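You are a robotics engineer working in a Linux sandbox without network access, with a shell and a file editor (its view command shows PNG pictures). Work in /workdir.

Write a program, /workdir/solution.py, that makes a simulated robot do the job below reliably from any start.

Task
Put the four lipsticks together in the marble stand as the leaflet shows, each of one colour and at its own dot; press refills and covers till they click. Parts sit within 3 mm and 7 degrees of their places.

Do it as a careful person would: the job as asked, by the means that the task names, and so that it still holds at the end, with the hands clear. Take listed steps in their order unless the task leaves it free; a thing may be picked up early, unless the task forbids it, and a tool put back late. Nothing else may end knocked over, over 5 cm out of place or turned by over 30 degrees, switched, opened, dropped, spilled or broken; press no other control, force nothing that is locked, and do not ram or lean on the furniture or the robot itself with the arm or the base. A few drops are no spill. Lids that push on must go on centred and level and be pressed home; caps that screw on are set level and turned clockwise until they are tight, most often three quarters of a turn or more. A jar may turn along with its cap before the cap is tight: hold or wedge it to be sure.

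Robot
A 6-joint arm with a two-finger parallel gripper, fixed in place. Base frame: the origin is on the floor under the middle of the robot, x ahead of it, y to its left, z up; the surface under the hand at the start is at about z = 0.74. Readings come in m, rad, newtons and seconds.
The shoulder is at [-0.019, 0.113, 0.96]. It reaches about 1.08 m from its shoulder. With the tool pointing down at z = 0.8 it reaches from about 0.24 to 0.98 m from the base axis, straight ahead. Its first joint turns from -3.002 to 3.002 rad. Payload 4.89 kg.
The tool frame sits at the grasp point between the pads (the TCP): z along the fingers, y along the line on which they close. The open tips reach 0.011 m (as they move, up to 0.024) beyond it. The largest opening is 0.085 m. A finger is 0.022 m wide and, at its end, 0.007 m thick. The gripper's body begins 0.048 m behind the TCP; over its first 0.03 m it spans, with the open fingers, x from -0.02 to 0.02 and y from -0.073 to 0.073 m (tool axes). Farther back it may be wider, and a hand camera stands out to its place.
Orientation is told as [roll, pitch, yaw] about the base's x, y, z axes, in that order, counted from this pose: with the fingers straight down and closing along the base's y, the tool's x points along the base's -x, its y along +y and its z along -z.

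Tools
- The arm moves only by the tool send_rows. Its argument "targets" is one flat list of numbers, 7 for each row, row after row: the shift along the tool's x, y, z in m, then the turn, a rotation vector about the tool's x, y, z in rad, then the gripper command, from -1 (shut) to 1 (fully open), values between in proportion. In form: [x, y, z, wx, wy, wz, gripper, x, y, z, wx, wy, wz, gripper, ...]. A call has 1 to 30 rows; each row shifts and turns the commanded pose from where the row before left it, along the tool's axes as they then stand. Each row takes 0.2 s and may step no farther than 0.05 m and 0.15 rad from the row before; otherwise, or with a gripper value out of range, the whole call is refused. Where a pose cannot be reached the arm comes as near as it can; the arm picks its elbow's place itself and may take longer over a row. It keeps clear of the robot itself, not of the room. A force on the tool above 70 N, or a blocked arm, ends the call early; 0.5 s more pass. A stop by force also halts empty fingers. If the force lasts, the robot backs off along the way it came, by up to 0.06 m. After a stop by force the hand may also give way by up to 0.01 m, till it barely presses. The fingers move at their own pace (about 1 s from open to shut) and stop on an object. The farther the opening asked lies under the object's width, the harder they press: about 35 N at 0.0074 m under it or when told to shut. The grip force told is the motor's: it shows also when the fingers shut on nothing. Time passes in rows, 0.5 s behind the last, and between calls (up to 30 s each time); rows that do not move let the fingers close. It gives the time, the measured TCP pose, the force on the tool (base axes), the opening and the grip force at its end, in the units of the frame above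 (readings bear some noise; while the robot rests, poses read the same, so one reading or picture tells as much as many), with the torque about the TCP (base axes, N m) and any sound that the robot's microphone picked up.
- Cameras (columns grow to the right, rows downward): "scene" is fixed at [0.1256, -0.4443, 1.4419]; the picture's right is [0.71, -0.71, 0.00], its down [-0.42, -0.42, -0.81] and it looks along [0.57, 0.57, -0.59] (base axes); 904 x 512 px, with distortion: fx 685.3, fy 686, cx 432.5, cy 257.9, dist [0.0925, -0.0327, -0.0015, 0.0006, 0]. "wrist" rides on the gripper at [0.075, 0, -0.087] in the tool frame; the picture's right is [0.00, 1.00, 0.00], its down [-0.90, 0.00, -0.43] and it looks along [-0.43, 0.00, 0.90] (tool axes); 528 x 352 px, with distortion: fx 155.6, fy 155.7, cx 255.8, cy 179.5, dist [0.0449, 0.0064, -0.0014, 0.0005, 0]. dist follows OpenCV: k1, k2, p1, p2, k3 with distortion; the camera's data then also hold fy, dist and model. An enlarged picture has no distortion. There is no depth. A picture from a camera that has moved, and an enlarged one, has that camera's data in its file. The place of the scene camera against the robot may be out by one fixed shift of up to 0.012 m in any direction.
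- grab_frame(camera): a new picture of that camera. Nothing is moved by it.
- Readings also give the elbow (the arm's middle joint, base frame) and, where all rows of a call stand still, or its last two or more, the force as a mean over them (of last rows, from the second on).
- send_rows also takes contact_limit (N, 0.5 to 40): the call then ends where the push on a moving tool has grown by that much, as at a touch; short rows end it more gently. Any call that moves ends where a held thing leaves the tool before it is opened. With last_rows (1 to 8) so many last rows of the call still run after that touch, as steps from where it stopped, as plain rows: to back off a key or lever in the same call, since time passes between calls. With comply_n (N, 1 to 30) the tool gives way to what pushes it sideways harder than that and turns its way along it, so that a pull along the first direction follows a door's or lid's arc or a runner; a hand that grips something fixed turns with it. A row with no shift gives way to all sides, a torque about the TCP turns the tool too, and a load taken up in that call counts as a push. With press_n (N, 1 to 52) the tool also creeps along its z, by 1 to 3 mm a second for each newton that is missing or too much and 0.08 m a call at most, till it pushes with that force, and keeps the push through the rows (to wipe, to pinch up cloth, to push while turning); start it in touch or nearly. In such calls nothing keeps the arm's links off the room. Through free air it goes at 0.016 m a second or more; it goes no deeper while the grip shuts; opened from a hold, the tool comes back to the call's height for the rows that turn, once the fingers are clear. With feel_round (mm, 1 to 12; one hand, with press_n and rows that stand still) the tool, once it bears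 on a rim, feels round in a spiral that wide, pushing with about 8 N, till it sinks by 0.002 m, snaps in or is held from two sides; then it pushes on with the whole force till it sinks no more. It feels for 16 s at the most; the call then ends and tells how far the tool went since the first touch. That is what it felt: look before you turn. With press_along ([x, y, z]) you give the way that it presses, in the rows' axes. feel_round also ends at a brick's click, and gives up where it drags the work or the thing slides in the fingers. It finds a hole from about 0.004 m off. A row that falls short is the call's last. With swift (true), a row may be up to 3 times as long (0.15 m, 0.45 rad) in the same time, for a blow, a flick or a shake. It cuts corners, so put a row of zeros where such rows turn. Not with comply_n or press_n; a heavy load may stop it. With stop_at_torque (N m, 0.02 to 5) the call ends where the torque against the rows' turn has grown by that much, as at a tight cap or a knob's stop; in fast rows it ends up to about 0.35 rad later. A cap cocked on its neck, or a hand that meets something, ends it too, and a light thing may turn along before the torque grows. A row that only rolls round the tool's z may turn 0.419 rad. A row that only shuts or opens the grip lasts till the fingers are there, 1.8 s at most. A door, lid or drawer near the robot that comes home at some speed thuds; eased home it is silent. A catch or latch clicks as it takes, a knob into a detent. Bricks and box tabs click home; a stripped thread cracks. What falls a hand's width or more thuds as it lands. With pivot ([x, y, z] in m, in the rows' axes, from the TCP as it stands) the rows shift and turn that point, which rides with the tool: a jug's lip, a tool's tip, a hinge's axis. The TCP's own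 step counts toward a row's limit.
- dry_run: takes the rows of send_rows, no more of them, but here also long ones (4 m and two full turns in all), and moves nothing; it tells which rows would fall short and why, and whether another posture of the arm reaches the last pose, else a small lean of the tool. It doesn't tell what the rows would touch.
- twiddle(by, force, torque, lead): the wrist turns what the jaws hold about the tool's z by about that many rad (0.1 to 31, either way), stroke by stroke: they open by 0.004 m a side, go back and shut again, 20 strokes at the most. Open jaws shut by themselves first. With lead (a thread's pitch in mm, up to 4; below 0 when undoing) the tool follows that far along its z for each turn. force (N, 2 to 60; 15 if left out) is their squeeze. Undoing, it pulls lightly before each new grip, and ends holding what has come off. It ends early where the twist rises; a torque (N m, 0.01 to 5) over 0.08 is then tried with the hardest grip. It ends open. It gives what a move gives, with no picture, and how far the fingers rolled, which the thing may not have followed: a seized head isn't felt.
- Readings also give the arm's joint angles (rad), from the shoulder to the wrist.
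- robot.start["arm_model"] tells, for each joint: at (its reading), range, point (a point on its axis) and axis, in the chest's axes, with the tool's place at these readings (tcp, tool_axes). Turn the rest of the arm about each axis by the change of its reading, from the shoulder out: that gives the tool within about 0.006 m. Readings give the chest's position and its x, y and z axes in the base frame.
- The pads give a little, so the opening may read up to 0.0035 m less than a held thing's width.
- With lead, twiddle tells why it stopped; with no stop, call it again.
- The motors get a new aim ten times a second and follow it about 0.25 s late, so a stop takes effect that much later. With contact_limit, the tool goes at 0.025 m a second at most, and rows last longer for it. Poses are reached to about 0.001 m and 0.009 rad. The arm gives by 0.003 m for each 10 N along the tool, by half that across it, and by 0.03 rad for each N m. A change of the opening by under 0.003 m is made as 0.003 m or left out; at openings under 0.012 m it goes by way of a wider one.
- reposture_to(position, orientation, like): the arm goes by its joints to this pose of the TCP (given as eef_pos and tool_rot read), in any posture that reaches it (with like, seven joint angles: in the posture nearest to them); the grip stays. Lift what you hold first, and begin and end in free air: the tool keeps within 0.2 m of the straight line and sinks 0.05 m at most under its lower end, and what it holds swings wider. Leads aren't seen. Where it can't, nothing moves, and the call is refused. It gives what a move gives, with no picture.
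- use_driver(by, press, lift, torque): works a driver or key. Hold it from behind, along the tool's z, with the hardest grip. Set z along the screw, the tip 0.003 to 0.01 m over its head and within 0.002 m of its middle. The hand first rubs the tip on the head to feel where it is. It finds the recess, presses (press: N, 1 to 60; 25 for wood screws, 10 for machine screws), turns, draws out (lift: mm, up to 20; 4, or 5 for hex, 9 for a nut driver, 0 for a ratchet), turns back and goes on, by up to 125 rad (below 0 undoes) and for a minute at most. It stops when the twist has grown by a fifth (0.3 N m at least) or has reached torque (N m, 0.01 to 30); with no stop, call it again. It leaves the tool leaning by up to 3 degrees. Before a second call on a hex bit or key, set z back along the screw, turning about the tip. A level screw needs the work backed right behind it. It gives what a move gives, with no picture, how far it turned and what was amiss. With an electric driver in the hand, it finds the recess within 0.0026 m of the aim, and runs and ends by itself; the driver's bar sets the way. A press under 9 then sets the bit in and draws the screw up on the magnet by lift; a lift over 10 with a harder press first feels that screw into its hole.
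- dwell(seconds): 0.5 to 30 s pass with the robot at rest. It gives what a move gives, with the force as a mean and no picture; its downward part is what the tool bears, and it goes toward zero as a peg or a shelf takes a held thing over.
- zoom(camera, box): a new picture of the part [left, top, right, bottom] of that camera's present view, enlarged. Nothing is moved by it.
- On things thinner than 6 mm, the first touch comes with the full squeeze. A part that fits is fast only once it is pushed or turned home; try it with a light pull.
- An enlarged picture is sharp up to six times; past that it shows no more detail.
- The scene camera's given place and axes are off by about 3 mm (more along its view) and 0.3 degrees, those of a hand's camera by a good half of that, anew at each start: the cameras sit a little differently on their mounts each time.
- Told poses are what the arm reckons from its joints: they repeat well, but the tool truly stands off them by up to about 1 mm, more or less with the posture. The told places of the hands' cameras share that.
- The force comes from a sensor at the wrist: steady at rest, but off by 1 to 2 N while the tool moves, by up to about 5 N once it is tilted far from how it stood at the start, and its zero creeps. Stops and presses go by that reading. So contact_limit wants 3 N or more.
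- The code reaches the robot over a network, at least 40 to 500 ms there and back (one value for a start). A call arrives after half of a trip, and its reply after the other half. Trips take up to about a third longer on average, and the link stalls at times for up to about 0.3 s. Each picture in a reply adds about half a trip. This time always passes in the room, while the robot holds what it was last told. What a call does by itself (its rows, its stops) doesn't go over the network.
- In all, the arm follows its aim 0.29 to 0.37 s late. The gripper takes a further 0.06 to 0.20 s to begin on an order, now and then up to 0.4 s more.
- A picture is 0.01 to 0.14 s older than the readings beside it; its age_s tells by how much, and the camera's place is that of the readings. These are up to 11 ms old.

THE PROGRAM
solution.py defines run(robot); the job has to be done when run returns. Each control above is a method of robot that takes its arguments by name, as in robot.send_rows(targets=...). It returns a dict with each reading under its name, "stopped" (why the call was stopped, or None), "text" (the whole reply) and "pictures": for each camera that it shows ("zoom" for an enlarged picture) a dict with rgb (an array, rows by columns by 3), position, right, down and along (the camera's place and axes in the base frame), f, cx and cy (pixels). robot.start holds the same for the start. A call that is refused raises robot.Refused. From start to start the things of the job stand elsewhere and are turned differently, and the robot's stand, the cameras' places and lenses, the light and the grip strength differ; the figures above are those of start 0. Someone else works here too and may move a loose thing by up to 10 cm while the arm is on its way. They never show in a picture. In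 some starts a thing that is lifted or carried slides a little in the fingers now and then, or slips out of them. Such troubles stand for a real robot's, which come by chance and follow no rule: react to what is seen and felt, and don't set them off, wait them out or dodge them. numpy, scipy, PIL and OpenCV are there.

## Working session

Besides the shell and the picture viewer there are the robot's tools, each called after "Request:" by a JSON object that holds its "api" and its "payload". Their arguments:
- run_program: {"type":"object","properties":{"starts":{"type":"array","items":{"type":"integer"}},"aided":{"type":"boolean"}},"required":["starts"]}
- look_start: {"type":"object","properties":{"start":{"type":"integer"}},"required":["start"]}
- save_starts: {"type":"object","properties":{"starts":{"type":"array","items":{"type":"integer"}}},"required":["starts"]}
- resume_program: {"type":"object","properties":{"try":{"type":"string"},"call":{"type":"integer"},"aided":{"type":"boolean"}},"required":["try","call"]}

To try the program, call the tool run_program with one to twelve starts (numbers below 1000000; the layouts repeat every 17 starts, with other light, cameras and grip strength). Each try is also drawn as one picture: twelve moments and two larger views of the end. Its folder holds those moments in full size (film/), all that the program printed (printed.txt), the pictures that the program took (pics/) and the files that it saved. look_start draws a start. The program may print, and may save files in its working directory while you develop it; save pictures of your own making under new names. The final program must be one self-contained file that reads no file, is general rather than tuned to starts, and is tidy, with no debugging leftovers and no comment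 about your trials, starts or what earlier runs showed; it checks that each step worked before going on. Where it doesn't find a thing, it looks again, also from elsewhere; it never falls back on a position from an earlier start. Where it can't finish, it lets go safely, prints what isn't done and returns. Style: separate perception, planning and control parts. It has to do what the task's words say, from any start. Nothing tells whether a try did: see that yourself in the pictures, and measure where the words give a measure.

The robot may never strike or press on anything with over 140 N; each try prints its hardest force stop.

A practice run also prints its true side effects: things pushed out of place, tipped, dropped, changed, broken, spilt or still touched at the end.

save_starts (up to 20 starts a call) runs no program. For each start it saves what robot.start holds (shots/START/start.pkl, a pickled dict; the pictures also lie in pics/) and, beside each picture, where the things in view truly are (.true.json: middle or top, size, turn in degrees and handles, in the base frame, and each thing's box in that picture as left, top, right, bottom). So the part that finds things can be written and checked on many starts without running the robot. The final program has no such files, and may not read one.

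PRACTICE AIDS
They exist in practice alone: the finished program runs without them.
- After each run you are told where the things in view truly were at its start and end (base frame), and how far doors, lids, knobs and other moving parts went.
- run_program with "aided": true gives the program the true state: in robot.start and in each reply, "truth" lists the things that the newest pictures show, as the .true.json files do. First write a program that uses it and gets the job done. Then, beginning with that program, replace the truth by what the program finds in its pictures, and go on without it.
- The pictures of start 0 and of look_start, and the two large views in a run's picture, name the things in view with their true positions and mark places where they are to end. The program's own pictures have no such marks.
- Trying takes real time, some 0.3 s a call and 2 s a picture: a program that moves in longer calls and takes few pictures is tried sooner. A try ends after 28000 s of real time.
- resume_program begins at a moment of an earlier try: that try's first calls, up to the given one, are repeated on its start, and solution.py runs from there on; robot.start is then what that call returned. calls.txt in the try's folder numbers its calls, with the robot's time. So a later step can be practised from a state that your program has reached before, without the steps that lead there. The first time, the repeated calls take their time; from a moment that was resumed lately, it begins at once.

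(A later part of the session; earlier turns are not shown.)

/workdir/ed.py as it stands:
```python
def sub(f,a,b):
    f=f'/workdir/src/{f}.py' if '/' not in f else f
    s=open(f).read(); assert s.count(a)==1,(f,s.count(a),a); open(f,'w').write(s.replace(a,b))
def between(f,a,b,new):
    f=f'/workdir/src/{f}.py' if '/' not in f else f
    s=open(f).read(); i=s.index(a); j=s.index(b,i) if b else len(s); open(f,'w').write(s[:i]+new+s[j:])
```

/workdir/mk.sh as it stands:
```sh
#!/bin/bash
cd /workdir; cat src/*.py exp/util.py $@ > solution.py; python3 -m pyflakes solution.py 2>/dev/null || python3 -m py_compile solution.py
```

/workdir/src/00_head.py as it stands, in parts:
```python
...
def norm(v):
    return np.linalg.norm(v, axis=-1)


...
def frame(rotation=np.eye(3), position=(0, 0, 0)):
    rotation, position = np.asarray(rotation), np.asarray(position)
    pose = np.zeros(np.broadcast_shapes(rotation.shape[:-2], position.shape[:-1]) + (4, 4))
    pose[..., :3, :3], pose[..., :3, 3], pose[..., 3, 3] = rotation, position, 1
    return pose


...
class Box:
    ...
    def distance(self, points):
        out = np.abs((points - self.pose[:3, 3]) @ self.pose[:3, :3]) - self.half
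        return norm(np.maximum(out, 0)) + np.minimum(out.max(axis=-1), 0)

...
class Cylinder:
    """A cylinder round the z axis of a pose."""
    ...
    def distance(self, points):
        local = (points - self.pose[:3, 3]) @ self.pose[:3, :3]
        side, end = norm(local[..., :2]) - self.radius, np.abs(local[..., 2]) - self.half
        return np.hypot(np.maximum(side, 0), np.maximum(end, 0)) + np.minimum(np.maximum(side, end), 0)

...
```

```bash
cd /workdir && cat src/40_arm.py src/50_grasp.py
```

```text
# ======================================================================== planning

class Kinematics:
    """Forward and inverse kinematics, for many poses at once."""

    def __init__(self, shoulder):
        self.shoulder = np.asarray(shoulder, float)

    def links(self, joints):
        """Elbow, first and second wrist points, and the tool's pose."""
        pan, lift, elbow, pitch, swing, spin = (q[..., None] for q in np.moveaxis(joints, -1, 0))
        out, side = heading(pan[..., 0]), heading(pan[..., 0] + np.pi / 2)
        knee = self.shoulder + UPPER_ARM * (np.sin(lift) * out + np.cos(lift) * UP)
        first = knee + FOREARM * (np.sin(lift + elbow) * out + np.cos(lift + elbow) * UP)
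        link = np.cos(pitch - lift - elbow) * out + np.sin(pitch - lift - elbow) * UP
        z = np.cos(swing) * side + np.sin(swing) * np.cross(side, link)
        x = -np.cos(spin) * link - np.sin(spin) * np.cross(z, link)
        second = first + WRIST_OFFSET * side
        tool = frame(np.stack([x, np.cross(z, x), z], axis=-1), second + WRIST_LINK * link + HAND_LENGTH * z)
        return knee, first, second, tool

    def forward(self, joints):
        return self.links(joints)[3]

    def inverse(self, poses):
        """Joint angles, and whether they reach the pose within their ranges."""
        x, z = poses[..., :3, 0], poses[..., :3, 2]
        wrist = poses[..., :3, 3] - HAND_LENGTH * z - self.shoulder
        radius = np.maximum(norm(wrist[..., :2]), WRIST_OFFSET)
        pan = np.arctan2(wrist[..., 1], wrist[..., 0]) - np.arcsin(WRIST_OFFSET / radius)
        out, side = heading(pan), heading(pan + np.pi / 2)
        link = unit(np.cross(z, side))
        far, high = dot(wrist - WRIST_LINK * link, out), (wrist - WRIST_LINK * link)[..., 2]
        bend = (far ** 2 + high ** 2 - UPPER_ARM ** 2 - FOREARM ** 2) / (2 * UPPER_ARM * FOREARM)
        elbow = np.arccos(np.clip(bend, -1, 1))
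        lift = np.arctan2(far, high) - np.arctan2(FOREARM * np.sin(elbow), UPPER_ARM + FOREARM * np.cos(elbow))
        joints = np.stack([pan, lift, elbow, np.arctan2(link[..., 2], dot(link, out)) + lift + elbow,
                           np.arccos(np.clip(dot(z, side), -1, 1)),
                           np.arctan2(-dot(x, np.cross(z, link)), -dot(x, link))], axis=-1)
        return joints, np.all((joints > JOINT_LOW) & (joints < JOINT_HIGH), axis=-1) & (radius > 0.25)

    def clearance(self, poses, opening, solids):
        """Room round the arm and the hand behind its fingers, at each pose; negative where out of reach."""
        joints, reached = self.inverse(poses)
        knee, first, second, _ = self.links(joints)
        centres, radii = hand_balls(opening)
        hand = apply_each(poses, centres)
        link = unit(poses[:, :3, 3] - HAND_LENGTH * poses[:, :3, 2] - second)
        forearm = np.stack([knee + (first - knee) * k for k in np.linspace(0, 1.02, 9)], axis=1)
        wrist = np.stack([first + (second - first) * k for k in (-0.2, 0.5, 1)]
                         + [second + link * k for k in (-0.03, 0.05)], axis=1)
        room = np.minimum((distance_to(solids, hand) - radii).min(axis=1),
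                          distance_to(solids, np.hstack([forearm, wrist])).min(axis=1) - 0.065)
        own = (norm(hand[:, :, None] - forearm[:, None]).min(axis=2) - radii - 0.055).min(axis=1)
        return np.where(reached & (own > 3 * MM), room, -1.0)


LONG_STRIDE = 45 * MM
CARRYING_STRIDE = 16 * MM      # slow, so that a part that slips out does not roll far


def finger_points(opening, step=5 * MM):
    return np.vstack([surface_points(low, high, step) for low, high in finger_blocks(opening)])


def stepped(curve, stride):
    """Poses along curve(0..1), close enough together to be rows."""
    count = 1
    while True:
        poses = curve(np.linspace(0, 1, count + 1))
        steps = invert(poses[:-1]) @ poses[1:]
        excess = max(norm(steps[:, :3, 3]).max() / stride, norm(turn_vector(steps[:, :3, :3])).max() / 0.14)
        if excess <= 1 or count > 300:
            return poses[1:]
        count = max(count + 1, int(count * excess))


def straight(start, goal, stride):
    spin, shift = turn_vector(start[:3, :3].T @ goal[:3, :3]), goal[:3, 3] - start[:3, 3]
    return stepped(lambda t: frame(start[:3, :3] @ turn(t[:, None] * spin), start[:3, 3] + t[:, None] * shift), stride)


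def plan_route(arm, start, goal, opening, solids, load=np.zeros((0, 3))):
    """A clear path between two poses in free air, or None.  `load` are points of a held part."""
    points = np.vstack([finger_points(opening, 12 * MM), load])
    pace = CARRYING_STRIDE if len(load) else LONG_STRIDE

    def room_along(path):
        return np.minimum(arm.clearance(path, opening, solids), distance_to(solids, apply_each(path, points)).min(axis=1))

    def swing(a, b, stride):
        first, last = arm.inverse(a)[0], arm.inverse(b)[0]
        return stepped(lambda t: arm.forward(first + t[:, None] * (last - first)), stride)

    def raised(pose, rise, draw, straighten):
        inward = unit((arm.shoulder - pose[:3, 3]) * (1, 1, 0))
        rotation = turn_onto(pose[:3, 2], -UP) if straighten else np.eye(3)
        return frame(rotation @ pose[:3, :3], pose[:3, 3] + UP * rise + inward * draw)

    ends = room_along(np.array([start, goal]))
    detours = [(0, 0, False), (0.03, 0, False), (0.03, 0.04, False), (0.07, 0.02, False), (0.06, 0.10, False),
               (0.13, 0.05, False), (0.12, 0.18, False), (0.07, 0.04, True), (0.13, 0.14, True), (0.22, 0.15, True)]
    for margin in (20 * MM, 8 * MM):
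        for leave, arrive in sorted(itertools.product(detours, detours), key=lambda pair: np.sum(pair @ np.array([1, 1, 0.1]))):
            stops = [start, raised(start, *leave), raised(goal, *arrive), goal]
            if not arm.inverse(np.array(stops[1:]))[1].all():
                continue
            fine = np.vstack([swing(a, b, 0.02) for a, b in zip(stops, stops[1:])])
            needed = np.minimum(margin, np.minimum(ends[0] - MM + 0.2 * norm(fine[:, :3, 3] - start[:3, 3]),
                                                   ends[1] - MM + 0.2 * norm(fine[:, :3, 3] - goal[:3, 3])))
            if np.all(room_along(fine) >= needed):
                return np.vstack([swing(a, b, pace) for a, b in zip(stops, stops[1:])])
    return None


def tool_axes(yaw, pitch=0.0, roll=0.0):
    """Fingers down, the camera behind them; a positive pitch swings the fingers forward."""
    yaw, pitch, roll = np.broadcast_arrays(yaw, pitch, roll)
    angles = np.stack([yaw, -pitch, roll], axis=-1)
    return Rotation.from_euler("ZYX", angles).as_matrix() @ TOOL_DOWN


def plan_viewpoint(arm, camera, start, target, direction, distance, solids, axes=None):
    """A tool pose from which the hand camera sees `target` from about `direction`, past the fingers."""
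    bearing = np.arctan2(*(target - arm.shoulder)[1::-1])
    yaw, pitch, roll = grid(np.arange(-90, 91, 15), np.arange(-20, 51, 10), (-20, 0, 20)).T * DEG
    rotations = tool_axes(bearing + yaw, pitch, roll)
    sights = unit(unit(direction) + grid(*[np.linspace(-0.9, 0.9, 13)] * 2, [0]))
    local = np.einsum("sj,rjk->rsk", sights, rotations @ camera[:3, :3])
    above, aside = np.arctan2(-local[..., 1], local[..., 2]), np.arctan2(local[..., 0], local[..., 2])
    rotation, sight = np.nonzero((above > 8 * DEG) & (above < 30 * DEG) & (np.abs(aside) < 22 * DEG))
    poses = frame(rotations[rotation], target - distance * sights[sight] - rotations[rotation] @ camera[:3, 3])
    joints, reached = arm.inverse(poses)
    cost = (4 * angle_between(sights[sight], direction) + np.abs(above[rotation, sight] - 20 * DEG)
            + 0.5 * np.abs(aside[rotation, sight]) + 0.5 * np.abs(roll[rotation]))
    if axes is None:
        cost += 0.3 * np.abs(yaw[rotation]) + 0.1 * norm(joints - arm.inverse(start)[0])
    else:
        cost += 2 * norm(turn_vector(axes.T @ rotations))[rotation]
    order = [k for k in np.argsort(cost) if reached[k] and joints[k, 2] > 0.4]
    tips = finger_points(FULL_OPENING, 20 * MM)
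    for first in range(0, len(order), 100):
        batch = poses[order[first:first + 100]]
        room = np.minimum(arm.clearance(batch, FULL_OPENING, solids), distance_to(solids, apply_each(batch, tips)).min(axis=1))
        if (room > 25 * MM).any():
            return batch[np.argmax(room > 25 * MM)]
    return None


def viewing_directions(room, part):
    """Two directions, well apart and in the board's frame, in which little stands between a camera and the part."""
    directions = unit(grid((0.1, 0.35, 0.6), (-0.6, -0.3, 0, 0.3, 0.6), [-1]))
    sights = (directions @ room.board[:3, :3].T)[:, None] * np.arange(10, 200, 8)[:, None] * MM
    blocked = distance_to(room.solids(without=part), part.spine()[:, None, None] - sights).min(axis=2) < 5 * MM
    hidden = blocked.mean(axis=0)
    apart = angle_between(directions[:, None], directions)
    costs = 3 * (hidden[:, None] + hidden) + np.abs(apart - 45 * DEG) + directions[:, None, 2] + directions[:, 2]
    return directions[list(np.unravel_index(costs.argmin(), costs.shape))]


@dataclass
class Grips:
    """Tool poses in a part's frame, how poor a hold each is, and the width between the pads."""
    poses: np.ndarray
    costs: np.ndarray
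    width: float


@dataclass
class Grasp:
    """A place for the tool, and the opening with which the fingers come or go there."""
    pose: np.ndarray
    width: float
    opening: float
    cost: float

    def raised(self, rise):
        return shifted(self.pose, way_in(self.pose) * rise)


@dataclass
class Fineness:
    """How closely a search for grasps goes to the limits."""
    spin: float
    gaps: tuple
    room: float


ROOMY = Fineness(10 * DEG, (5 * MM, 2.2 * MM), 0.9 * MM)
TIGHT = Fineness(4 * DEG, (3 * MM, 1.3 * MM), 0.2 * MM)
LETTING_GO = Fineness(15 * DEG, (3 * MM,), 0.3 * MM)
RISE = 45 * MM


def side_grips(kind, depths, leans, lowest=-np.inf, band=None, least_contact=7 * MM):
    """Grips across a part's axis.

    The finger tips reach `depths` past the axis and stay above the height `lowest`;
    with a lean of zero the fingers point down the axis.
    """
    shape = SHAPES[kind]
    low, high, radius = (*shape.grip, shape.radius) if band is None else band
    lean, flip, depth, height = grid(np.array(leans) * DEG, (1, -1), np.array(depths) * MM, np.arange(-4, 50, 3) * MM).T
    along = np.column_stack([np.sin(lean), 0 * lean, -np.cos(lean)])
    across = np.column_stack([np.cos(lean), 0 * lean, np.sin(lean)])
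    tip = np.column_stack([depth - PAD_HALF_WIDTH * np.abs(np.cos(lean)), 0 * lean, height])
    stations = np.arange(0, shape.length, 0.5 * MM)
    offsets = stations[:, None] * UP - tip[:, None]
    behind = -dot(offsets, along[:, None]) + np.maximum(2 * MM - depth, 0)[:, None]
    covered = (np.abs(dot(offsets, across[:, None])) < PAD_HALF_WIDTH) & (behind > 0) & (behind < PAD_LENGTH)
    touching = covered & (stations >= low) & (stations <= high)
    contact = touching.sum(axis=1) * 0.5 * MM
    off_middle = np.abs(touching @ stations / np.maximum(touching.sum(axis=1), 1) - shape.length / 2)
    costs = 3 * np.maximum(1 - contact / (17 * MM), 0) + 3 * np.maximum(1 - depth / (8 * MM), 0) + off_middle / (40 * MM)
    usable = (contact > least_contact) & (height - PAD_HALF_WIDTH * np.sin(lean) > lowest)
    poses = axis_frame(along, tip - along * tip_reach(2 * radius), -flip[:, None] * across)
    wider = [Cylinder(np.eye(4), *body) for body in shape.bodies if body[2] > radius]
    usable &= distance_to(wider, apply_each(poses, finger_points(2 * radius))).min(axis=1) > MM
    return Grips(poses[usable], costs[usable], 2 * radius)


def end_grips(kind):
    """Grips on a part's two ends."""
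    shape = SHAPES[kind]
    flip, depth = grid((1, -1), (2 * MM, 6 * MM)).T
    middle = UP * shape.length / 2 + X_AXIS * (depth - tip_reach(shape.length))[:, None]
    poses = axis_frame(np.tile(X_AXIS, (len(flip), 1)), middle, flip[:, None] * Y_AXIS)
    return Grips(poses, 2.5 - depth / (6 * MM), shape.length)


def spun(pose, grips, step):
    """Every grip at every turn round the part's axis: (grips, turns, 4, 4)."""
    square = axis_frame(pose[:3, 2], pose[:3, 3], UP + 1e-3 * X_AXIS)
    return square @ frame(turn(UP * np.arange(0, 2 * np.pi - 1e-6, step)[:, None])) @ grips[:, None]


def posture_costs(arm, poses):
    """Cheap costs of tool poses; infinite where the arm cannot take them."""
    costs = np.full(poses.shape[:-2], np.inf)
    downward = poses[..., 2, 2] < -0.22
    joints, reached = arm.inverse(poses[downward])
    costs[downward] = np.where(reached, np.maximum(0.6 - joints[:, 2], 0) * 2 + np.maximum(np.abs(joints[:, 5]) - 2.5, 0)
                               + np.maximum(np.abs(joints[:, 4] - np.pi / 2) - 0.7, 0)
                               + 2 * np.abs(poses[downward][:, 2, 1]), np.inf)
    return costs


def way_in(poses):
    """The direction, as near to straight up as the fingers' plane allows, from which the hand comes."""
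    return unit(UP - poses[..., :3, 1] * poses[..., 2:3, 1])


def crowding(arm, poses, width, gap, solids, least_room):
    """Costs of the lack of room round each pose and the way in to it; infinite where something is hit."""
    opening, way = width + 2 * gap, way_in(poses)
    nearby = solids_near(solids, poses[0, :3, 3], 0.16)
    points = np.vstack([finger_points(opening), finger_points(width, 12 * MM)])
    costs = np.full(len(poses), np.inf)
    fingers = distance_to(nearby, apply_each(poses, points)).min(axis=1)
    clear = fingers > least_room
    if clear.any():
        poses, way = poses[clear], way[clear]
        fingers = np.min([fingers[clear] + 1.5 * MM]
                         + [distance_to(nearby, apply_each(shifted(poses, way * back), points)).min(axis=1)
                            for back in np.array([4, 12, 24, 40]) * MM], axis=0)
        body = np.min([arm.clearance(shifted(poses, way * back), opening, solids) for back in (0, RISE)], axis=0)
        penalty = 2.5 * np.maximum(1 - fingers / (4.5 * MM), 0) + 2 * np.maximum(1 - body / (14 * MM), 0)
        costs[clear] = np.where((fingers > least_room) & (body > 2 * MM), penalty, np.inf)
    return costs


def cheapest_grasps(arm, poses, costs, width, solids, fineness):
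    """Yields (index, Grasp) for the poses that have room, cheapest first."""
    order = np.argsort(costs)[:np.isfinite(costs).sum()]
    gaps, waiting = fineness.gaps, []
    if len(order):
        corners = apply_each(poses[order], finger_points(width + 2 * gaps[-1], 1))
        order = order[distance_to(solids_near(solids, corners[0, 0], 0.16), corners).min(axis=1) > fineness.room]
    for first in range(0, len(order), 60):
        batch = order[first:first + 60]
        totals = costs[batch] + [crowding(arm, poses[batch], width, gap, solids, fineness.room) + (gaps[0] - gap) / (5 * MM)
                                 for gap in gaps]
        waiting += [(total, index, gaps[k]) for total, index, k in zip(totals.min(axis=0), batch, totals.argmin(axis=0))
                    if np.isfinite(total)]
        waiting.sort(reverse=True)
        while waiting and (first + 60 >= len(order) or waiting[-1][0] <= costs[order[first + 60]]):
            total, index, gap = waiting.pop()
            yield index, Grasp(poses[index], width, width + 2 * gap, total)


def plan_release(arm, targets, grip, width, solids, near=None):
    """The best way to hold a part at one of the target poses with a given grip, or None."""
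    best = None
    for target in targets:
        poses = spun(target, grip[None], LETTING_GO.spin)[0]
        costs = posture_costs(arm, poses)
        if near is not None:
            poses = np.vstack([poses, [axis_frame(target[:3, 2], target[:3, 3], (near @ invert(grip))[:3, 0]) @ grip]])
            costs = posture_costs(arm, poses) + norm(turn_vector(near[:3, :3].T @ poses[:, :3, :3]))
        if best is None or costs.min() < best.cost:
            _, grasp = next(cheapest_grasps(arm, poses, costs, width, solids, LETTING_GO), (None, None))
            best = min(filter(None, (best, grasp)), key=lambda option: option.cost, default=None)
    return best


def plan_transfer(arm, room, part, grips, targets, fineness):
    """The cheapest grasp with which a part can be taken to one of the targets, or None."""
    poses, solids = spun(part.pose, grips.poses, fineness.spin), room.solids(without=part)
    ends = np.min([posture_costs(arm, spun(target, grips.poses, 30 * DEG)).min(axis=1) for target in targets], axis=0)
    totals = posture_costs(arm, poses) + (grips.costs + ends)[:, None]
    for tried in room.grasps_tried[part.key]:
        totals += 1.5 * ((norm((poses - tried)[..., :3, 3]) < 15 * MM) & (norm((poses - tried)[..., :3, :3]).max(axis=-1) < 0.3))
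    best, releases = None, {}
    for index, grasp in cheapest_grasps(arm, poses.reshape(-1, 4, 4), totals.ravel(), grips.width, solids, fineness):
        if (best and grasp.cost >= best.cost) or len(releases) > 25:
            break
        grip = index // poses.shape[1]
        if grip not in releases:
            releases[grip] = plan_release(arm, targets, grips.poses[grip], grips.width, solids)
        if releases[grip]:
            grasp.cost += releases[grip].cost - ends[grip]
            best = min(filter(None, (best, grasp)), key=lambda option: option.cost)
    return best


def plan_fitting(arm, room, part, home):
    """A grasp that takes a part straight to its place in the stand."""
    shape = part.shape
    lowest = max(-HOME[part.kind], shape.grip[0]) + 2.5 * MM
    grips = side_grips(part.kind, (3, 5, shape.radius / MM - 1.4, 11, 16), range(0, 76, 15), lowest)
    grips.costs += np.abs(np.arccos(-grips.poses[:, 2, 2]) - 35 * DEG) + 0.5 * (grips.poses[:, 2, 0] > 0.01)
    return plan_transfer(arm, room, part, grips, [home], ROOMY)


def spare_places(arm, room, part):
    """Poses on the free desk in front of the board in which a part is easy to take for fitting."""
    spots = apply(room.board, grid((-0.18, -0.22, -0.26), np.arange(-0.3, 0.31, 0.05), [part.shape.radius]))
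    others = [other.middle for other in room.parts.values() if other.key != part.key]
    space = np.minimum(norm(spots[:, None] - np.reshape(others, (-1, 3))).min(axis=1, initial=1), 0.11)
    reach = norm((spots - arm.shoulder)[:, :2])
    spot = spots[np.argmin(-20 * space + 2 * np.abs(reach - 0.58) + 0.7 * norm(spots - part.middle))]
    bearing = np.arctan2(*(spot - arm.shoulder)[1::-1])
    return [axis_frame(axis, spot - axis * part.shape.length / 2)
            for axis in heading(bearing + np.array([100, -100, 135, -135]) * DEG)]


def plan_setting_aside(arm, room, part, fineness):
    """A grasp to lay a part on the free desk, from where it can be taken with a better one."""
    shape, leans = part.shape, range(0, 151, 15)
    depths = (3, 5, shape.radius / MM - 1.4, 11) if fineness is ROOMY else (-1.2, 0, 1, 2, 3.5, 5)
    contact = 7 * MM if fineness is ROOMY else 3 * MM
    choices = [side_grips(part.kind, depths, leans, least_contact=contact),
               side_grips(part.kind, depths, leans, band=shape.bodies[0], least_contact=contact)
               if part.kind == "refill" else end_grips(part.kind)]
    places, plans = spare_places(arm, room, part), []
    for grips in choices:
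        grips.costs += 0.5 * np.abs(grips.poses[:, 2, 2])
        plans.append(plan_transfer(arm, room, part, grips, places, fineness))
    return min(filter(None, plans), key=lambda plan: plan.cost, default=None)


def open_side(arm, part, solids):
    """The level direction in which a lying part is best rolled, and how far it can go."""
    ways, steps = unit(np.cross(UP, part.axis)) * [[1], [-1]], np.arange(0, 50, 2) * MM
    gaps = distance_to(solids, part.spine() + (steps[:, None, None] * ways)[:, :, None]).min(axis=2)
    runs = np.cumprod(gaps > np.minimum(gaps[0], part.shape.radius) - 1.5 * MM, axis=0).sum(axis=0) * 2 * MM
    headroom = distance_to(solids, part.middle + (UP + ways) * part.shape.radius)
    side = np.argmax(runs + headroom + 5 * MM * ways @ unit(arm.shoulder - part.middle))
    return ways[side], runs[side] - 4 * MM


def plan_rolling(arm, room, part):
    """A stroke of the shut finger tips over a lying part that rolls it into the open: start and end, or None."""
    solids = room.solids(without=part)
    way, run = open_side(arm, part, solids)
    if abs(part.axis[2]) > 0.35 or run < 3 * MM:
        return None
    lean, tilt, lead, flip = grid(np.arange(-30, 31, 5) * DEG, np.arange(-30, 31, 15) * DEG,
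                                  np.arange(-4, 9, 3) * MM, (1, -1)).T[..., None]
    inward = unit(np.cross(way, part.axis))
    inward, forward = (-inward * np.sign(inward[2]) * np.cos(angle) - way * np.sin(angle) for angle in (lean, lean - np.pi / 2))
    contact = axis_frame(inward, apply(part.pose, UP * part.shape.grip.mean()) - inward * part.shape.radius, flip * forward)
    tips = -flip * lead * X_AXIS - np.sign(tilt) * PAD_THICKNESS * Y_AXIS - tip_reach(0) * UP
    travel = np.minimum(lead + 8 * MM, run)
    starts = contact @ frame(turn(tilt * X_AXIS)) @ frame(position=tips)
    ends = shifted(starts, (way + forward) * travel)
    costs = (3 * np.abs(lean) + 2 * np.abs(tilt) - travel / (3 * MM))[:, 0]
    for poses in (starts, ends):
        costs += posture_costs(arm, poses) + crowding(arm, poses, 0, 0, solids, MM)
    return (starts[costs.argmin()], ends[costs.argmin()]) if np.isfinite(costs.min()) else None


def rolled(room, part, stroke):
    """Where a stroke leaves a part: half as far as the fingers go, and farther if it rolls off a step."""
    shift = (stroke[1] - stroke[0])[:3, 3] * (0.5, 0.5, 0)
    drop = np.diff(room.floor(np.array([part.middle, part.middle + shift])))[0]
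    return part.at(shifted(part.pose, shift if drop >= 0 else shift + unit(shift) * 25 * MM + UP * drop))


def plan_freeing(arm, room, part):
    """For a hemmed-in part: a narrow pinch, and a rolling stroke if that leads to a better hold.  Either may be None."""
    pinch, stroke = plan_setting_aside(arm, room, part, TIGHT), plan_rolling(arm, room, part)
    if pinch and stroke:
        later = plan_setting_aside(arm, room, rolled(room, part, stroke), TIGHT)
        if later is None or later.cost > pinch.cost - 1:
            return pinch, None
    return pinch, stroke


def carried_over(arm, room, grasp, part, seen):
    """The same grasp on a part that has been measured anew, or None if it no longer has room."""
    rotation = turn_onto(part.axis, seen.axis)
    pose = frame(rotation, seen.middle - rotation @ part.middle) @ grasp.pose
    gap = (grasp.opening - grasp.width) / 2
    cost = crowding(arm, pose[None], grasp.width, gap, room.solids(without=seen), -0.4 * MM)[0]
    moved = norm(seen.middle - part.middle) + 0.05 * angle_between(part.axis, seen.axis)
    return Grasp(pose, grasp.width, grasp.opening, grasp.cost) if np.isfinite(cost) and moved < 8 * MM else None


def plain_release(tool, part, width, place):
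    """Where the tool, turned as it is, sets a held part down on the desk at a place."""
    lowest = min(part.corners()[:, 2].min(), apply(tool, finger_points(width + 6 * MM))[:, 2].min())
    shift = (*(place[:3, 3] - part.middle)[:2], place[2, 3] - part.shape.radius - lowest)
    return Grasp(shifted(tool, shift), width, width + 6 * MM, 0)
```

```bash
cd /workdir && cat src/60_hand.py exp/util.py
```

```text
# ========================================================================= control

class Setback(Exception):
    """A step did not go as planned; the task looks again and has another go."""


class Hand:
    """Moves the tool, works the fingers and takes pictures."""

    GIVE = 0.28 * MM       # how far the arm yields to a newton

    def __init__(self, robot):
        self.robot = robot
        self.arm = Kinematics(np.add(robot.start["chest position"], robot.start["arm_model"]["point"][0]))
        self.snapped = False
        self.note(robot.start)
        self.aim = self.opening
        self.lens = View(robot.start["pictures"]["wrist"])
        self.told_camera = invert(self.pose) @ self.lens.told
        self.mount = np.eye(4)

    @property
    def camera(self):
        """The hand camera's pose in the tool frame."""
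        return self.told_camera @ self.mount

    def ask(self, control, **arguments):
        try:
            return getattr(self.robot, control)(**arguments)
        except self.robot.Refused as refusal:
            raise Setback(f"{control} was refused: {refusal}") from refusal

    def note(self, reply):
        self.pose = frame(Rotation.from_euler("xyz", reply["tool_rot"]).as_matrix() @ TOOL_DOWN, reply["eef_pos"])
        self.opening = reply["gripper_width"]
        self.force = np.array(reply["wrist_force"])
        self.snapped |= any(sound in str(reply.get("heard")) for sound in ("snap", "click"))
        self.reply = reply

    def follow(self, path, settle=2, **options):
        """Send the poses as rows; returns why the arm stopped early, or None."""
        poses = np.array([self.pose, *path] + [path[-1]] * settle)
        steps = invert(poses[:-1]) @ poses[1:]
        command = np.full(len(steps), np.clip(2 * self.aim / FULL_OPENING - 1, -1, 1))
        rows = np.column_stack([steps[:, :3, 3], turn_vector(steps[:, :3, :3]), command])
        for first in range(0, len(rows), 30):
            reply = self.ask("send_rows", targets=rows[first:first + 30].ravel().tolist(), **options)
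            self.note(reply)
            if reply["stopped"]:
                return reply["stopped"]
        return None

    def travel(self, path):
        """Follow a path through free air, where any stop is a setback."""
        stopped = self.follow(path)
        if stopped:
            raise Setback(stopped)
        if norm((self.pose - path[-1])[:3, 3]) > 10 * MM or norm((self.pose - path[-1])[:3, :3]).max() > 0.1:
            raise Setback("the arm fell short")

    def move(self, goal, stride=0.02):
        self.travel(straight(self.pose, goal, stride))

    def feel_towards(self, goal, force=5):
        """Move slowly until the goal or a touch; returns the way that is left."""
        self.follow(straight(self.pose, goal, 3 * MM), contact_limit=force)
        return norm((goal - self.pose)[:3, 3])

    def shift(self, by):
        self.follow(straight(self.pose, shifted(self.pose, by), 5 * MM))

    def press_down(self, force, stroke=(0, 0, 0), **options):
        """Bear down with a force, standing still or making a stroke."""
        path, down = straight(self.pose, shifted(self.pose, stroke), 2.5 * MM), self.pose[:3, :3].T @ -UP
        self.follow(path, settle=4, press_n=float(np.clip(force, 2, 30)), press_along=down.tolist(), **options)

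    def ease(self, at_rest):
        """Give way until the tool hardly pushes on anything."""
        for _ in range(4):
            if norm(self.force - at_rest) > 3:
                self.shift((self.force - at_rest) * self.GIVE * (0.5, 0.5, 1))

    def set_fingers(self, opening):
        """Small changes go by way of a wider opening, as the gripper cannot make them."""
        if self.aim > 0 and 0.3 * MM < abs(opening - self.opening) < 3.3 * MM:
            self.set_fingers(max(opening, self.opening) + 4 * MM)
        self.aim = opening
        self.follow([self.pose], settle=0)

    def picture(self, points, zoom=6.0):
        """The hand camera's view of the points, pieced together from as many enlarged pictures as it takes."""
        self.lens.pose = self.pose @ self.camera
        pixels = np.clip(self.lens.project(points), 0, self.lens.size)
        low, high = pixels.min(axis=0), pixels.max(axis=0)
        half = self.lens.size / zoom / 2
        counts = np.maximum(np.ceil((high - low - 0.2 * half) / (1.8 * half)), 1).astype(int)
        middles = (low + high) / 2 + (grid(*map(range, counts)) - (counts - 1) / 2) * 1.8 * half
        tiles = []
        for middle in np.clip(middles, half, self.lens.size - half):
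            box = np.round(np.concatenate([middle - half, middle + half])).astype(int).tolist()
            tiles.append(self.ask("zoom", camera="wrist", box=box)["pictures"]["zoom"])
        self.pose = camera_pose(tiles[0]) @ invert(self.told_camera)
        return View(mosaic(tiles), self.mount)

    def look(self, points, zoom=6.0):
        """A picture in which the hand's own parts are marked as such."""
        return self.picture(points, zoom).hide(hand_boxes(self.pose, self.opening))


import pickle,time,traceback
STORE={'views':[]}; NOW={}
STD=('t:','eef_pos','tool_rot','wrist_force','torque','gripper_width','gripper_force','joint angles','elbow','joints allow','chest','mean force','truth')
def fmt(a):
    if isinstance(a,(float,np.floating)): return f"{a:.4f}" if 0<abs(a)<0.1 else f"{a:.2f}"
    if isinstance(a,np.ndarray): return str(np.round(a,3 if np.abs(a).max()<1 and len(a)==3 and a[2]>.5 else 1).tolist())
    if isinstance(a,tuple): return '-'.join(map(str,a))
    return str(a)
def LOG(*a): print(f"[{NOW.get('n',0)} {NOW.get('t',0):.0f}]",*map(fmt,a),file=open('log.txt','a'))
def KEEP(views,tag,job,**k):
    for v in views:
        STORE['views'].append(dict(pic=dict(rgb=cv2.imencode('.png',np.uint8(np.round(v.rgb)))[1],covered=np.packbits(v.free>0.5),f=v.focal,cx=v.centre[0]+.5,cy=v.centre[1]+.5,position=v.pose[:3,3],right=v.pose[:3,0],down=v.pose[:3,1],along=v.pose[:3,2]),tool=job.hand.pose,opening=job.hand.opening,tag=tag,n=NOW.get('n'),
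          room=dict(board=job.room.board,stand=job.room.stand,leaflet=job.room.leaflet,basket=job.room.basket,parts={k:p.pose for k,p in job.room.parts.items()}),fitted=set(job.fitted),truth=NOW.get('truth'),**k))
    STORE.update(white=job.white,holes=job.holes,shoulder=job.arm.shoulder,camera=job.hand.camera)
def DIFF(a,b):
    if abs(a[2,2])>.9 or True: return f"d{np.round((b-a)[:3,3]*1e3,1).tolist()} {angle_between(a[:3,2],b[:3,2])/DEG:.1f}deg"
def TRUE(part):
    t=[x for x in NOW.get('truth',[]) if x['name'].endswith(part.kind)]
    if not t: return ''
    x=min(t,key=lambda x:norm(part.middle-x['centre']))
    return f"true{np.round((part.middle-x['centre'])*1e3,1).tolist()} {angle_between(part.axis,UP)/DEG-x['tilt']:.0f}"
def GRIP(pl,part):
    g=invert(part.pose)@pl.pose; a=np.arccos(-g[2,2]); tip=apply(g,[[0,0,tip_reach(pl.width)]])[0]; d=dot(tip[:2],unit(g[:2,2]))+.011*abs(np.cos(a))
    return f"{pl.cost:.1f}(a{a/DEG:.0f}{'B' if g[2,0]>.01 else 'A'} r{np.arcsin(pl.pose[2,1])/DEG:.0f} g{(pl.opening-pl.width)*500:.1f} d{d*1e3:.1f} h{tip[2]*1e3:.0f} w{pl.width*1e3:.0f})"
class Spy:
    def __init__(s,robot): s.r=robot; s.start=robot.start; s.Refused=robot.Refused
    def __getattr__(s,name):
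        def call(**k):
            r=getattr(s.r,name)(**k); NOW['n']=NOW.get('n',0)+1; NOW['t']=r.get('t',NOW.get('t',0))
            if 'truth' in r: NOW['truth']=r['truth']['things'] if isinstance(r['truth'],dict) else r['truth']
            if name=='send_rows':
                e=[l[:150] for l in r['text'].split('\n') if not l.startswith(STD) and 'changed by as much' not in l]
                if e: LOG('   !',e)
            return r
        return call
real_run=run
def run(robot):
    t=time.process_time()
    try: real_run(Spy(robot))
    except Exception: traceback.print_exc(file=__import__('sys').stdout); LOG(traceback.format_exc())
    finally: pickle.dump(STORE,open('log.pkl','wb')); LOG('END cpu',time.process_time()-t)
```

```bash
cd /workdir && cat src/70_task.py
```

```text
# ============================================================================ task

class Job:
    """Keeps track of the parts and takes them to the stand one by one."""

    TRIES = 16

    def __init__(self, robot):
        self.hand = Hand(robot)
        self.arm = self.hand.arm
        self.room = None
        self.white = np.ones(3)
        self.holes = {}
        self.fitted = set()
        self.tries = dict.fromkeys(itertools.product(KINDS, COLOURS), 0)
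        self.crowded = set()
        self.last_laid = None
        self.surveys = 0
        self.held = None      # in the tool's frame
        self.held_width = 0.0

    # -------------------------------------------------------------- getting about

    def in_hand(self):
        return self.held.at(self.hand.pose @ self.held.pose)

    def home(self, kind, colour):
        return self.room.stand @ frame(position=STAND_HOLES[self.holes[colour]] + UP * HOME[kind])

    def go(self, goal):
        load = self.held.corners()[::4] if self.held else np.zeros((0, 3))
        path = plan_route(self.arm, self.hand.pose, goal, self.hand.opening, self.room.solids(), load)
        if path is None:
            raise Setback("no clear way")
        self.hand.travel(path)

    def visit(self, target, direction, distance, axes=None):
        """Take the hand camera to where it sees the target; direction and axes are in the board's frame."""
        board = self.room.board[:3, :3]
        goal = plan_viewpoint(self.arm, self.hand.camera, self.hand.pose, target, board @ unit(direction),
                              distance, self.room.solids(), None if axes is None else board @ axes)
        if goal is None:
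            raise Setback("no place to look from")
        self.go(goal)

    # -------------------------------------------------------------------- looking

    def patch(self, x, y, half_x, half_y):
        return apply(self.room.board, grid((x - half_x, x, x + half_x), (y - half_y, y, y + half_y), (0, 0.03)))

    def clues(self, views, shrink=1, masked=()):
        screens = self.room.furniture() + [self.room.parts[key].box(4 * MM) for key in masked]
        return [Clues(view, self.white, screens, shrink) for view in views]

    def find_workplace(self, farther):
        """Find the board and the stand, set the hand camera right on them and read the dots."""
        hand = self.hand
        scene = View(hand.ask("grab_frame", camera="scene")["pictures"]["scene"])
        board, _ = find_board(scene, frame(position=(0.2, 0, DESK_HEIGHT)), 0.85, np.arange(-180, 180, 5) * DEG, 12 * MM)
        self.room = room = Room.around(find_board(scene, board, 0.03, np.arange(-5, 5.1, 1) * DEG, 4 * MM)[0])
        self.visit(apply(room.board, (-0.04, 0, 0)), -UP, 0.38 + farther, tool_axes(0, 15 * DEG))
        wide = hand.look(self.patch(0, 0, 0.15, 0.42), 1.3)
        self.room = room = Room.around(find_board(wide, room.board, 0.04 + farther, np.arange(-4, 4.1, 0.5) * DEG, 3 * MM)[0])
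        views = [hand.look(self.patch(0, 0, 0.05, 0.16), 4)]
        for direction, axes in (((0, 0.4, -1), tool_axes(70 * DEG)), ((1.2, 0, -1), tool_axes(0, 45 * DEG)),
                                ((0, -0.4, -1), tool_axes(-70 * DEG))):
            self.visit(apply(room.board, UP * STAND[1, 2]), direction, 0.22 + farther, axes)
            views.append(hand.look(self.patch(0, 0, 0.05, 0.16), 3))
        board, stand, mount, share = calibrate(views, room.board, room.stand)
        LOG("calibration", board[:3, 3], mount[:3, 3] * 1e3, share)
        if share < 0.6:
            raise Setback("the board and the stand were not made out")
        room.board, room.stand, hand.mount = board, stand, mount
        self.white = measure_white(views, board)
        self.holes = read_dots(views, stand, self.white)
        self.survey()

    def look_over(self, x, y, direction, pitch):
        """A view of a stretch of the desk, if there is a place to look from; x and y are on the board."""
        try:
            self.visit(apply(self.room.board, (x, y, 0)), direction, 0.36, tool_axes(0, pitch))
        except Setback:
            self.recover()
            return []
        low, high = np.maximum((x - 0.24, y - 0.33), DESK[0, :2]), np.minimum((x + 0.22, y + 0.33), DESK[1, :2])
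        return [self.hand.look(self.patch(*(low + high) / 2, *(high - low) / 2), 3)]

    def survey(self):
        """Look over the desk for the parts that are still loose; later times also round its edges, and from other places."""
        room, views = self.room, []
        sideways = (0, 0.4, -0.4)[self.surveys % 3]
        for index, y in enumerate(np.linspace(-0.36, 0.36, 5)):
            if (index + self.surveys) % 2:
                views += self.look_over(0, y, (0, sideways, -1), 0)
            else:
                views += self.look_over(-0.04, y, (0.7, -sideways, -1), 30 * DEG)
            if index == 2 and not self.surveys:
                leaflet = self.hand.look(self.patch(0.25, 0, 0.12, 0.25), 2)
        if self.surveys:
            for y in (0.4, 0.13, -0.13, -0.4):
                views += self.look_over(-0.28, y, (0, sideways, -1), 0)
            for y in (-0.42, 0.35):
                views += self.look_over(0.18, y, (0.4, sideways, -1), 20 * DEG)
        else:
            room.leaflet, _ = search_outline(views + [leaflet], room.leaflet, LEAFLET_OUTLINE,
                                             grid([0], np.arange(-0.15, 0.16, 0.03), [0]))
            room.basket, _ = search_outline(views, room.basket, BASKET_OUTLINE, grid(*[(-0.03, 0, 0.03)] * 2, [0]))
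        self.surveys += 1
        room.parts = {key: room.parts[key] for key in self.fitted}
        clues = self.clues(views, masked=self.fitted)
        middle, half = apply(room.board, DESK.mean(axis=0)), (DESK[1, :2] - DESK[0, :2]) / 2
        for colour in COLOURS:
            for seen in find_parts(clues, room, colour, self.loose_kinds(colour), middle, half):
                room.parts[seen.part.key] = settled(room, seen.part)
        LOG("survey", len(room.parts), len(views)); KEEP(views, "survey", self)

    def loose_kinds(self, colour):
        return [kind for kind in KINDS if (kind, colour) not in self.fitted]

    def look_closely(self, part, views):
        """Add a picture of the part to the views and find it in them; None if it is not there."""
        views.append(self.hand.look(part.box(12 * MM).corners()))
        found = recognise(views, self.clues(views, 2, self.fitted), self.room, part, self.loose_kinds(part.colour))
        KEEP(views[-1:] if len(views) > 2 else views, "pick", self, key=part.key, pose=(found or part).pose)
        if found:
            self.room.parts[part.key] = found
            LOG("look", part.key, DIFF(part.pose, found.pose), TRUE(found))
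        return found

    def locate(self, key):
        """A close look at a part; if it is not where it was, a survey first.  Returns the part and the views."""
        for again in (False, True):
            if again:
                self.survey()
            if key in self.room.parts:
                part = self.room.parts[key]
                first, second = viewing_directions(self.room, part)
                self.visit(part.middle, first, 0.2)
                views = [self.hand.look(part.box(12 * MM).corners())]
                self.visit(part.middle, second, 0.2)
                if self.look_closely(part, views):
                    return self.room.parts[key], views
        raise Setback("it was not found")

    def set_stand(self, stand):
        self.room.stand = stand
        for key in self.fitted:
            self.room.parts[key] = Part(*key, self.home(*key))

    def inspect_stand(self):
        """See where the stand is and that all that was put in it is still in place."""
        room = self.room
        self.visit(apply(room.stand, UP * 0.05), (0.8, 0, -1), 0.23, tool_axes(0, 35 * DEG))
        view = self.hand.look(apply(room.stand, grid((-0.04, 0.035), (-0.1, 0.1), (0.03, 0.1))), 3.5)
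        blockers = [solid for part in room.parts.values() for solid in part.solids()]
        stand, share = trace_stand(view, room.stand, blockers)
        LOG("inspect", DIFF(room.stand, stand), share); KEEP([view], "stand", self, pose=stand)
        if share < 0.7:
            view = self.hand.look(self.patch(0, 0, 0.12, 0.22), 2.5)
            guess, _ = find_stand(view, room.stand, 0.11, np.arange(-30, 31, 2) * DEG)
            stand, share = max((stand, share), trace_stand(view, guess, []), key=lambda fit: fit[1])
            LOG("searched", DIFF(room.stand, stand), share); KEEP([view], "stand", self, pose=stand)
        if share < 0.4:
            raise Setback("the stand was not found")
        self.set_stand(stand)
        for colour in COLOURS:
            for kind in [kind for kind in KINDS if (kind, colour) in self.fitted][-1:]:
                part = room.parts[kind, colour]
                seen = trace_fitted(view, part, room.solids(without=part))
                if seen is None or norm(seen.middle - part.middle) > 2.5 * MM:
                    print(f"{colour} {kind}: it is not seen in its place")
                    self.fitted.remove(part.key)
                    room.parts[part.key] = seen or part

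    def measure_held(self):
        """See how the part sits between the pads now."""
        hand = self.hand
        if abs(hand.opening - self.held_width) > 3.6 * MM:
            raise Setback("it slipped out")
        if abs(self.held.axis[1]) < 0.5:
            view = hand.picture(self.in_hand().box(8 * MM).corners())
            found, share = trace_held(view, self.in_hand(), hand.pose, hand.opening)
            LOG("held", DIFF(self.in_hand().pose, found.pose), share, hand.opening, TRUE(found))
            KEEP([view], "held", self, key=found.key, pose=found.pose, expected=self.in_hand().pose)
            if share > 0.55:
                self.held = found.at(invert(hand.pose) @ found.pose)

    # ------------------------------------------------------------------- handling

    def choose_grasp(self, part):
        """The grasp to use, if any has room, and whether the part can go straight to the stand with it."""
        direct = plan_fitting(self.arm, self.room, part, self.home(*part.key))
        if direct and direct.cost < 4:
            return direct, True
        aside = plan_setting_aside(self.arm, self.room, part, ROOMY)
        if direct and (aside is None or direct.cost < aside.cost + 2 or part.key == self.last_laid):
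            return direct, True
        return aside, False

    def roll(self, part, views, stroke):
        """Roll a lying part a little way under the finger tips."""
        hand, (start, end) = self.hand, stroke
        hand.set_fingers(0)
        self.go(shifted(start, UP * RISE))
        seen = self.look_closely(part, views)
        if seen is None or norm(seen.middle - part.middle) > 2 * MM:
            raise Setback("it has moved")
        hand.move(shifted(start, UP * 12 * MM), 12 * MM)
        at_rest = hand.force
        hand.feel_towards(shifted(start, -UP * 2 * MM), 3)
        LOG("touch", DIFF(start, hand.pose), hand.force - at_rest)
        if hand.pose[2, 3] < start[2, 3] + 3 * MM:
            hand.press_down(at_rest[2] + 5, (end - start)[:3, 3])
            LOG("rolled", DIFF(start, end), DIFF(end, hand.pose), hand.force - at_rest)
            self.room.parts[part.key] = rolled(self.room, seen, stroke)
        hand.move(shifted(hand.pose, UP * RISE), 8 * MM)

    def make_room(self, part, views):
        """Get a hemmed-in part out into the open, or else take its nearest loose neighbour away."""
        pinch, stroke = plan_freeing(self.arm, self.room, part)
        if stroke:
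            return self.roll(part, views, stroke)
        if pinch is None:
            gaps = {key: distance_to(other.solids(), part.spine()).min() for key, other in self.room.parts.items()
                    if key != part.key and key not in self.fitted}
            if gaps and min(gaps.values()) < 0.04:
                part, views = self.locate(min(gaps, key=gaps.get))
                pinch = self.choose_grasp(part)[0] or plan_setting_aside(self.arm, self.room, part, TIGHT)
        if pinch is None:
            raise Setback("there is no room for the fingers")
        self.pick(part, views, pinch)
        self.lay_aside()

    def pick(self, part, views, grasp):
        """Take a last look from over the part, and take it up."""
        hand = self.hand
        self.room.grasps_tried[part.key].append(grasp.pose)
        hand.set_fingers(grasp.opening)
        self.go(grasp.raised(RISE))
        seen = self.look_closely(part, views)
        if seen is None:
            raise Setback("it has moved")
        grasp = carried_over(self.arm, self.room, grasp, part, seen)
        if grasp is None:
            raise Setback("it has shifted")
        LOG("grasp", GRIP(grasp, seen))
        hand.move(grasp.raised(25 * MM))
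        hand.feel_towards(grasp.raised(12 * MM))
        left = hand.feel_towards(grasp.raised(-0.5 * MM))
        LOG("down", DIFF(grasp.pose, hand.pose), hand.force)
        if left > 3.5 * MM:
            raise Setback("the fingers met something")
        hand.set_fingers(0)
        LOG("shut", hand.opening, hand.reply["gripper_force"], hand.force)
        if abs(hand.opening - grasp.width) > 3.6 * MM:
            raise Setback("the fingers missed it")
        seen = between_pads(seen, hand.pose)
        self.held, self.held_width = seen.at(invert(hand.pose) @ seen.pose), grasp.width
        del self.room.parts[part.key]
        hand.move(shifted(hand.pose, way_in(hand.pose) * RISE), 8 * MM)

    def plan_letting_go(self, targets, near=None):
        return plan_release(self.arm, targets, invert(self.held.pose), self.held_width, self.room.solids(), near)

    def let_go(self, pose):
        """Open the fingers and rise clear of the part, which is left at the pose."""
        self.room.parts[self.held.key], self.held = self.held.at(pose), None
        self.hand.set_fingers(self.held_width + 6 * MM)
        self.hand.move(shifted(self.hand.pose, way_in(self.hand.pose) * RISE), 15 * MM)

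    def lay_aside(self):
        """Lay the held part down on the free desk."""
        hand = self.hand
        places = spare_places(self.arm, self.room, self.in_hand())
        release = self.plan_letting_go(places)
        if release is None:
            release = plain_release(hand.pose, self.in_hand(), self.held_width, places[0])
        self.go(release.raised(RISE))
        place = release.pose @ self.held.pose
        self.measure_held()
        release = (self.plan_letting_go([place], hand.pose)
                   or plain_release(hand.pose, self.in_hand(), self.held_width, places[0]))
        self.go(release.raised(20 * MM))
        hand.feel_towards(release.raised(-1.5 * MM), 4)
        LOG("laid", DIFF(release.pose, hand.pose), hand.force)
        self.crowded.discard(self.held.key)
        self.last_laid = self.held.key
        self.let_go(self.in_hand().pose)

    def sight_hole(self):
        """The held part's place, as the camera sees the stand from here; None if it is not in sight."""
        room, hole = self.room, STAND_HOLES[self.holes[self.held.colour]]
        view = self.hand.look(apply(room.stand, hole + grid((-0.04, 0.024), (-0.035, 0.035), [0])), 3)
        blockers = [solid for part in (*room.parts.values(), self.in_hand()) for solid in part.solids()]
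        spread = np.array([MM, MM, 0.5 * MM, 1e-3, 1e-3, 2e-3])
        stand, share = fit_outline([view], room.stand, lambda eye: STAND_OUTLINE, (2, 1.2, 0.8, 0.5), spread, blockers)
        LOG("stand", DIFF(room.stand, stand), share); KEEP([view], "stand", self, pose=stand)
        return stand @ invert(room.stand) @ self.home(*self.held.key) if share > 0.45 else None

    def slide_in(self, seat, spiral):
        """Lower the held part onto its seat, feeling for the way in at the rim; returns whether it got there."""
        hand, kind = self.hand, self.held.kind

        def height():
            return hand.pose[2, 3] - seat[2, 3]

        at_rest = hand.force
        for search in ({}, {"feel_round": spiral}, None):
            hand.feel_towards(shifted(hand.pose, -UP * (height() + MM)))
            LOG("slide", height() * 1e3, (hand.pose - seat)[:2, 3] * 1e3, hand.force - at_rest)
            if height() < 6 * MM or height() > RIM[kind] + 4 * MM or search is None:
                break
            hand.press_down(at_rest[2] + 9, **search)
            LOG("press", search, height() * 1e3, (hand.pose - seat)[:2, 3] * 1e3, hand.force - at_rest)
        return height() < 6 * MM

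    def press_home(self, at_rest):
        """Push until the part snaps in, taking a new hold if the pads slide; returns whether it snapped."""
        hand, start = self.hand, self.hand.pose
        for _ in range(3):
            for _ in range(14):
                push = (hand.force - at_rest)[2]
                if hand.snapped or push > 40 or hand.pose[2, 3] < start[2, 3] - 5.5 * MM:
                    break
                hand.shift(-UP * np.clip((15 - push) * hand.GIVE, 1.3 * MM, 3.5 * MM))
                LOG("push", (hand.pose - start)[2, 3] * 1e3, hand.force - at_rest, hand.snapped)
            hand.ease(at_rest)
            if hand.snapped:
                break
            hand.set_fingers(self.held_width + 6 * MM)
            hand.shift(UP * (start[2, 3] - hand.pose[2, 3]))
            hand.set_fingers(0)
        return hand.snapped

    def fit(self):
        """Put the held part in its place; returns False if it is still in the hand."""
        hand, key = self.hand, self.held.key
        clear = CLEAR[self.held.kind]
        for attempt in range(4):
            release = self.plan_letting_go([self.home(*key)], hand.pose if attempt else None)
            if release is None:
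                return False
            self.go(shifted(release.pose, UP * (clear + 18 * MM)))
            self.measure_held()
            home = self.sight_hole()
            if home is None and attempt == 0:
                self.inspect_stand()
                continue
            release = self.plan_letting_go([self.home(*key) if home is None else home], hand.pose)
            if release is None:
                return False
            if norm(turn_vector(hand.pose[:3, :3].T @ release.pose[:3, :3])) > 8 * DEG:
                continue
            for _ in range(2):
                hand.move(shifted(release.pose, UP * (clear + 4 * MM)), 8 * MM)
            LOG("over", DIFF(shifted(release.pose, UP * (clear + 4 * MM)), hand.pose), TRUE(self.in_hand()))
            at_rest, hand.snapped = hand.force, False
            if self.slide_in(release.pose, 4 + attempt):
                done = self.held.kind == "case" or self.press_home(at_rest)
                hand.ease(at_rest)
                self.let_go(self.home(*key))
                if done:
                    self.fitted.add(key)
                return True
            hand.move(shifted(hand.pose, UP * (release.pose[2, 3] + clear + 18 * MM - hand.pose[2, 3])), 8 * MM)
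        return False

    def recover(self):
        """After a setback: see whether the hand is empty, and rise clear."""
        hand = self.hand
        if self.held and abs(hand.opening - self.held_width) > 3.6 * MM:
            self.held = None
        if not self.held and hand.aim == 0:
            hand.set_fingers(hand.opening + 6 * MM)
        rise = np.clip(self.room.board[2, 3] + 0.12 - hand.pose[2, 3], 0, RISE)
        hand.follow(straight(hand.pose, shifted(hand.pose, way_in(hand.pose) * rise), 12 * MM))

    # --------------------------------------------------------------- the whole job

    def attempt(self, name, step, *arguments):
        """Take a step; after a setback, say so and get clear.  Returns whether the step went through."""
        try:
            step(*arguments)
            return True
        except Setback as setback:
            print(f"{name}: {setback}")
            LOG("SETBACK", name, setback)
            self.recover()
            return False

    def next_part(self):
        """One of the parts whose turn it is; those that are hemmed in or have often failed come last."""
        waiting = [(self.loose_kinds(colour)[0], colour) for colour in COLOURS if self.loose_kinds(colour)]
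        waiting = [key for key in waiting if self.tries[key] < self.TRIES]
        return min(waiting, key=lambda key: (KINDS.index(key[0]), self.tries[key] // 4, key in self.crowded), default=None)

    def advance(self, key):
        """Bring a part nearer to its place: fit it, lay it down handier, or make room round it."""
        self.tries[key] += 1
        LOG("==", key, self.tries[key])
        if self.held:
            self.lay_aside()
        part, views = self.locate(key)
        grasp, direct = self.choose_grasp(part)
        if grasp:
            self.pick(part, views, grasp)
            if direct and self.fit():
                self.inspect_stand()
            else:
                self.lay_aside()
        elif key in self.crowded:
            self.make_room(part, views)
        else:
            self.crowded.add(key)

    def set_down_here(self):
        """The last resort with a part in the hand: lower it until it rests, and let go."""
        self.hand.feel_towards(shifted(self.hand.pose, UP * (self.room.board[2, 3] - self.hand.pose[2, 3])))
        self.let_go(self.in_hand().pose)

    def work(self):
        if not any(self.attempt("work place", self.find_workplace, farther) for farther in (0, 0.03, 0.06)):
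            return
        while key := self.next_part():
            self.attempt(f"{key[1]} {key[0]}", self.advance, key)
        for step in (self.lay_aside, self.set_down_here):
            if self.held:
                self.attempt("letting go", step)


def run(robot):
    job = Job(robot)
    job.work()
    for kind, colour in job.tries:
        if (kind, colour) not in job.fitted:
            print(f"Not done: the {colour} {kind} is not in its place.")
```

```bash
cd /workdir && python3 - <<'E'
from ed import *
sub('40_arm','''        self.shoulder = np.asarray(shoulder, float)
''','''        self.shoulder = np.asarray(shoulder, float)
        self.column = Cylinder(frame(position=shoulder), -1, 0.07, 0.08)
''')
sub('40_arm','''        own = (norm(hand[:, :, None] - forearm[:, None]).min(axis=2) - radii - 0.055).min(axis=1)
''','''        own = np.minimum(norm(hand[:, :, None] - forearm[:, None]).min(axis=2) - 0.055, self.column.distance(hand))
        own = (own - radii).min(axis=1)
''')
E
./mk.sh
```

```text
(no output)
```

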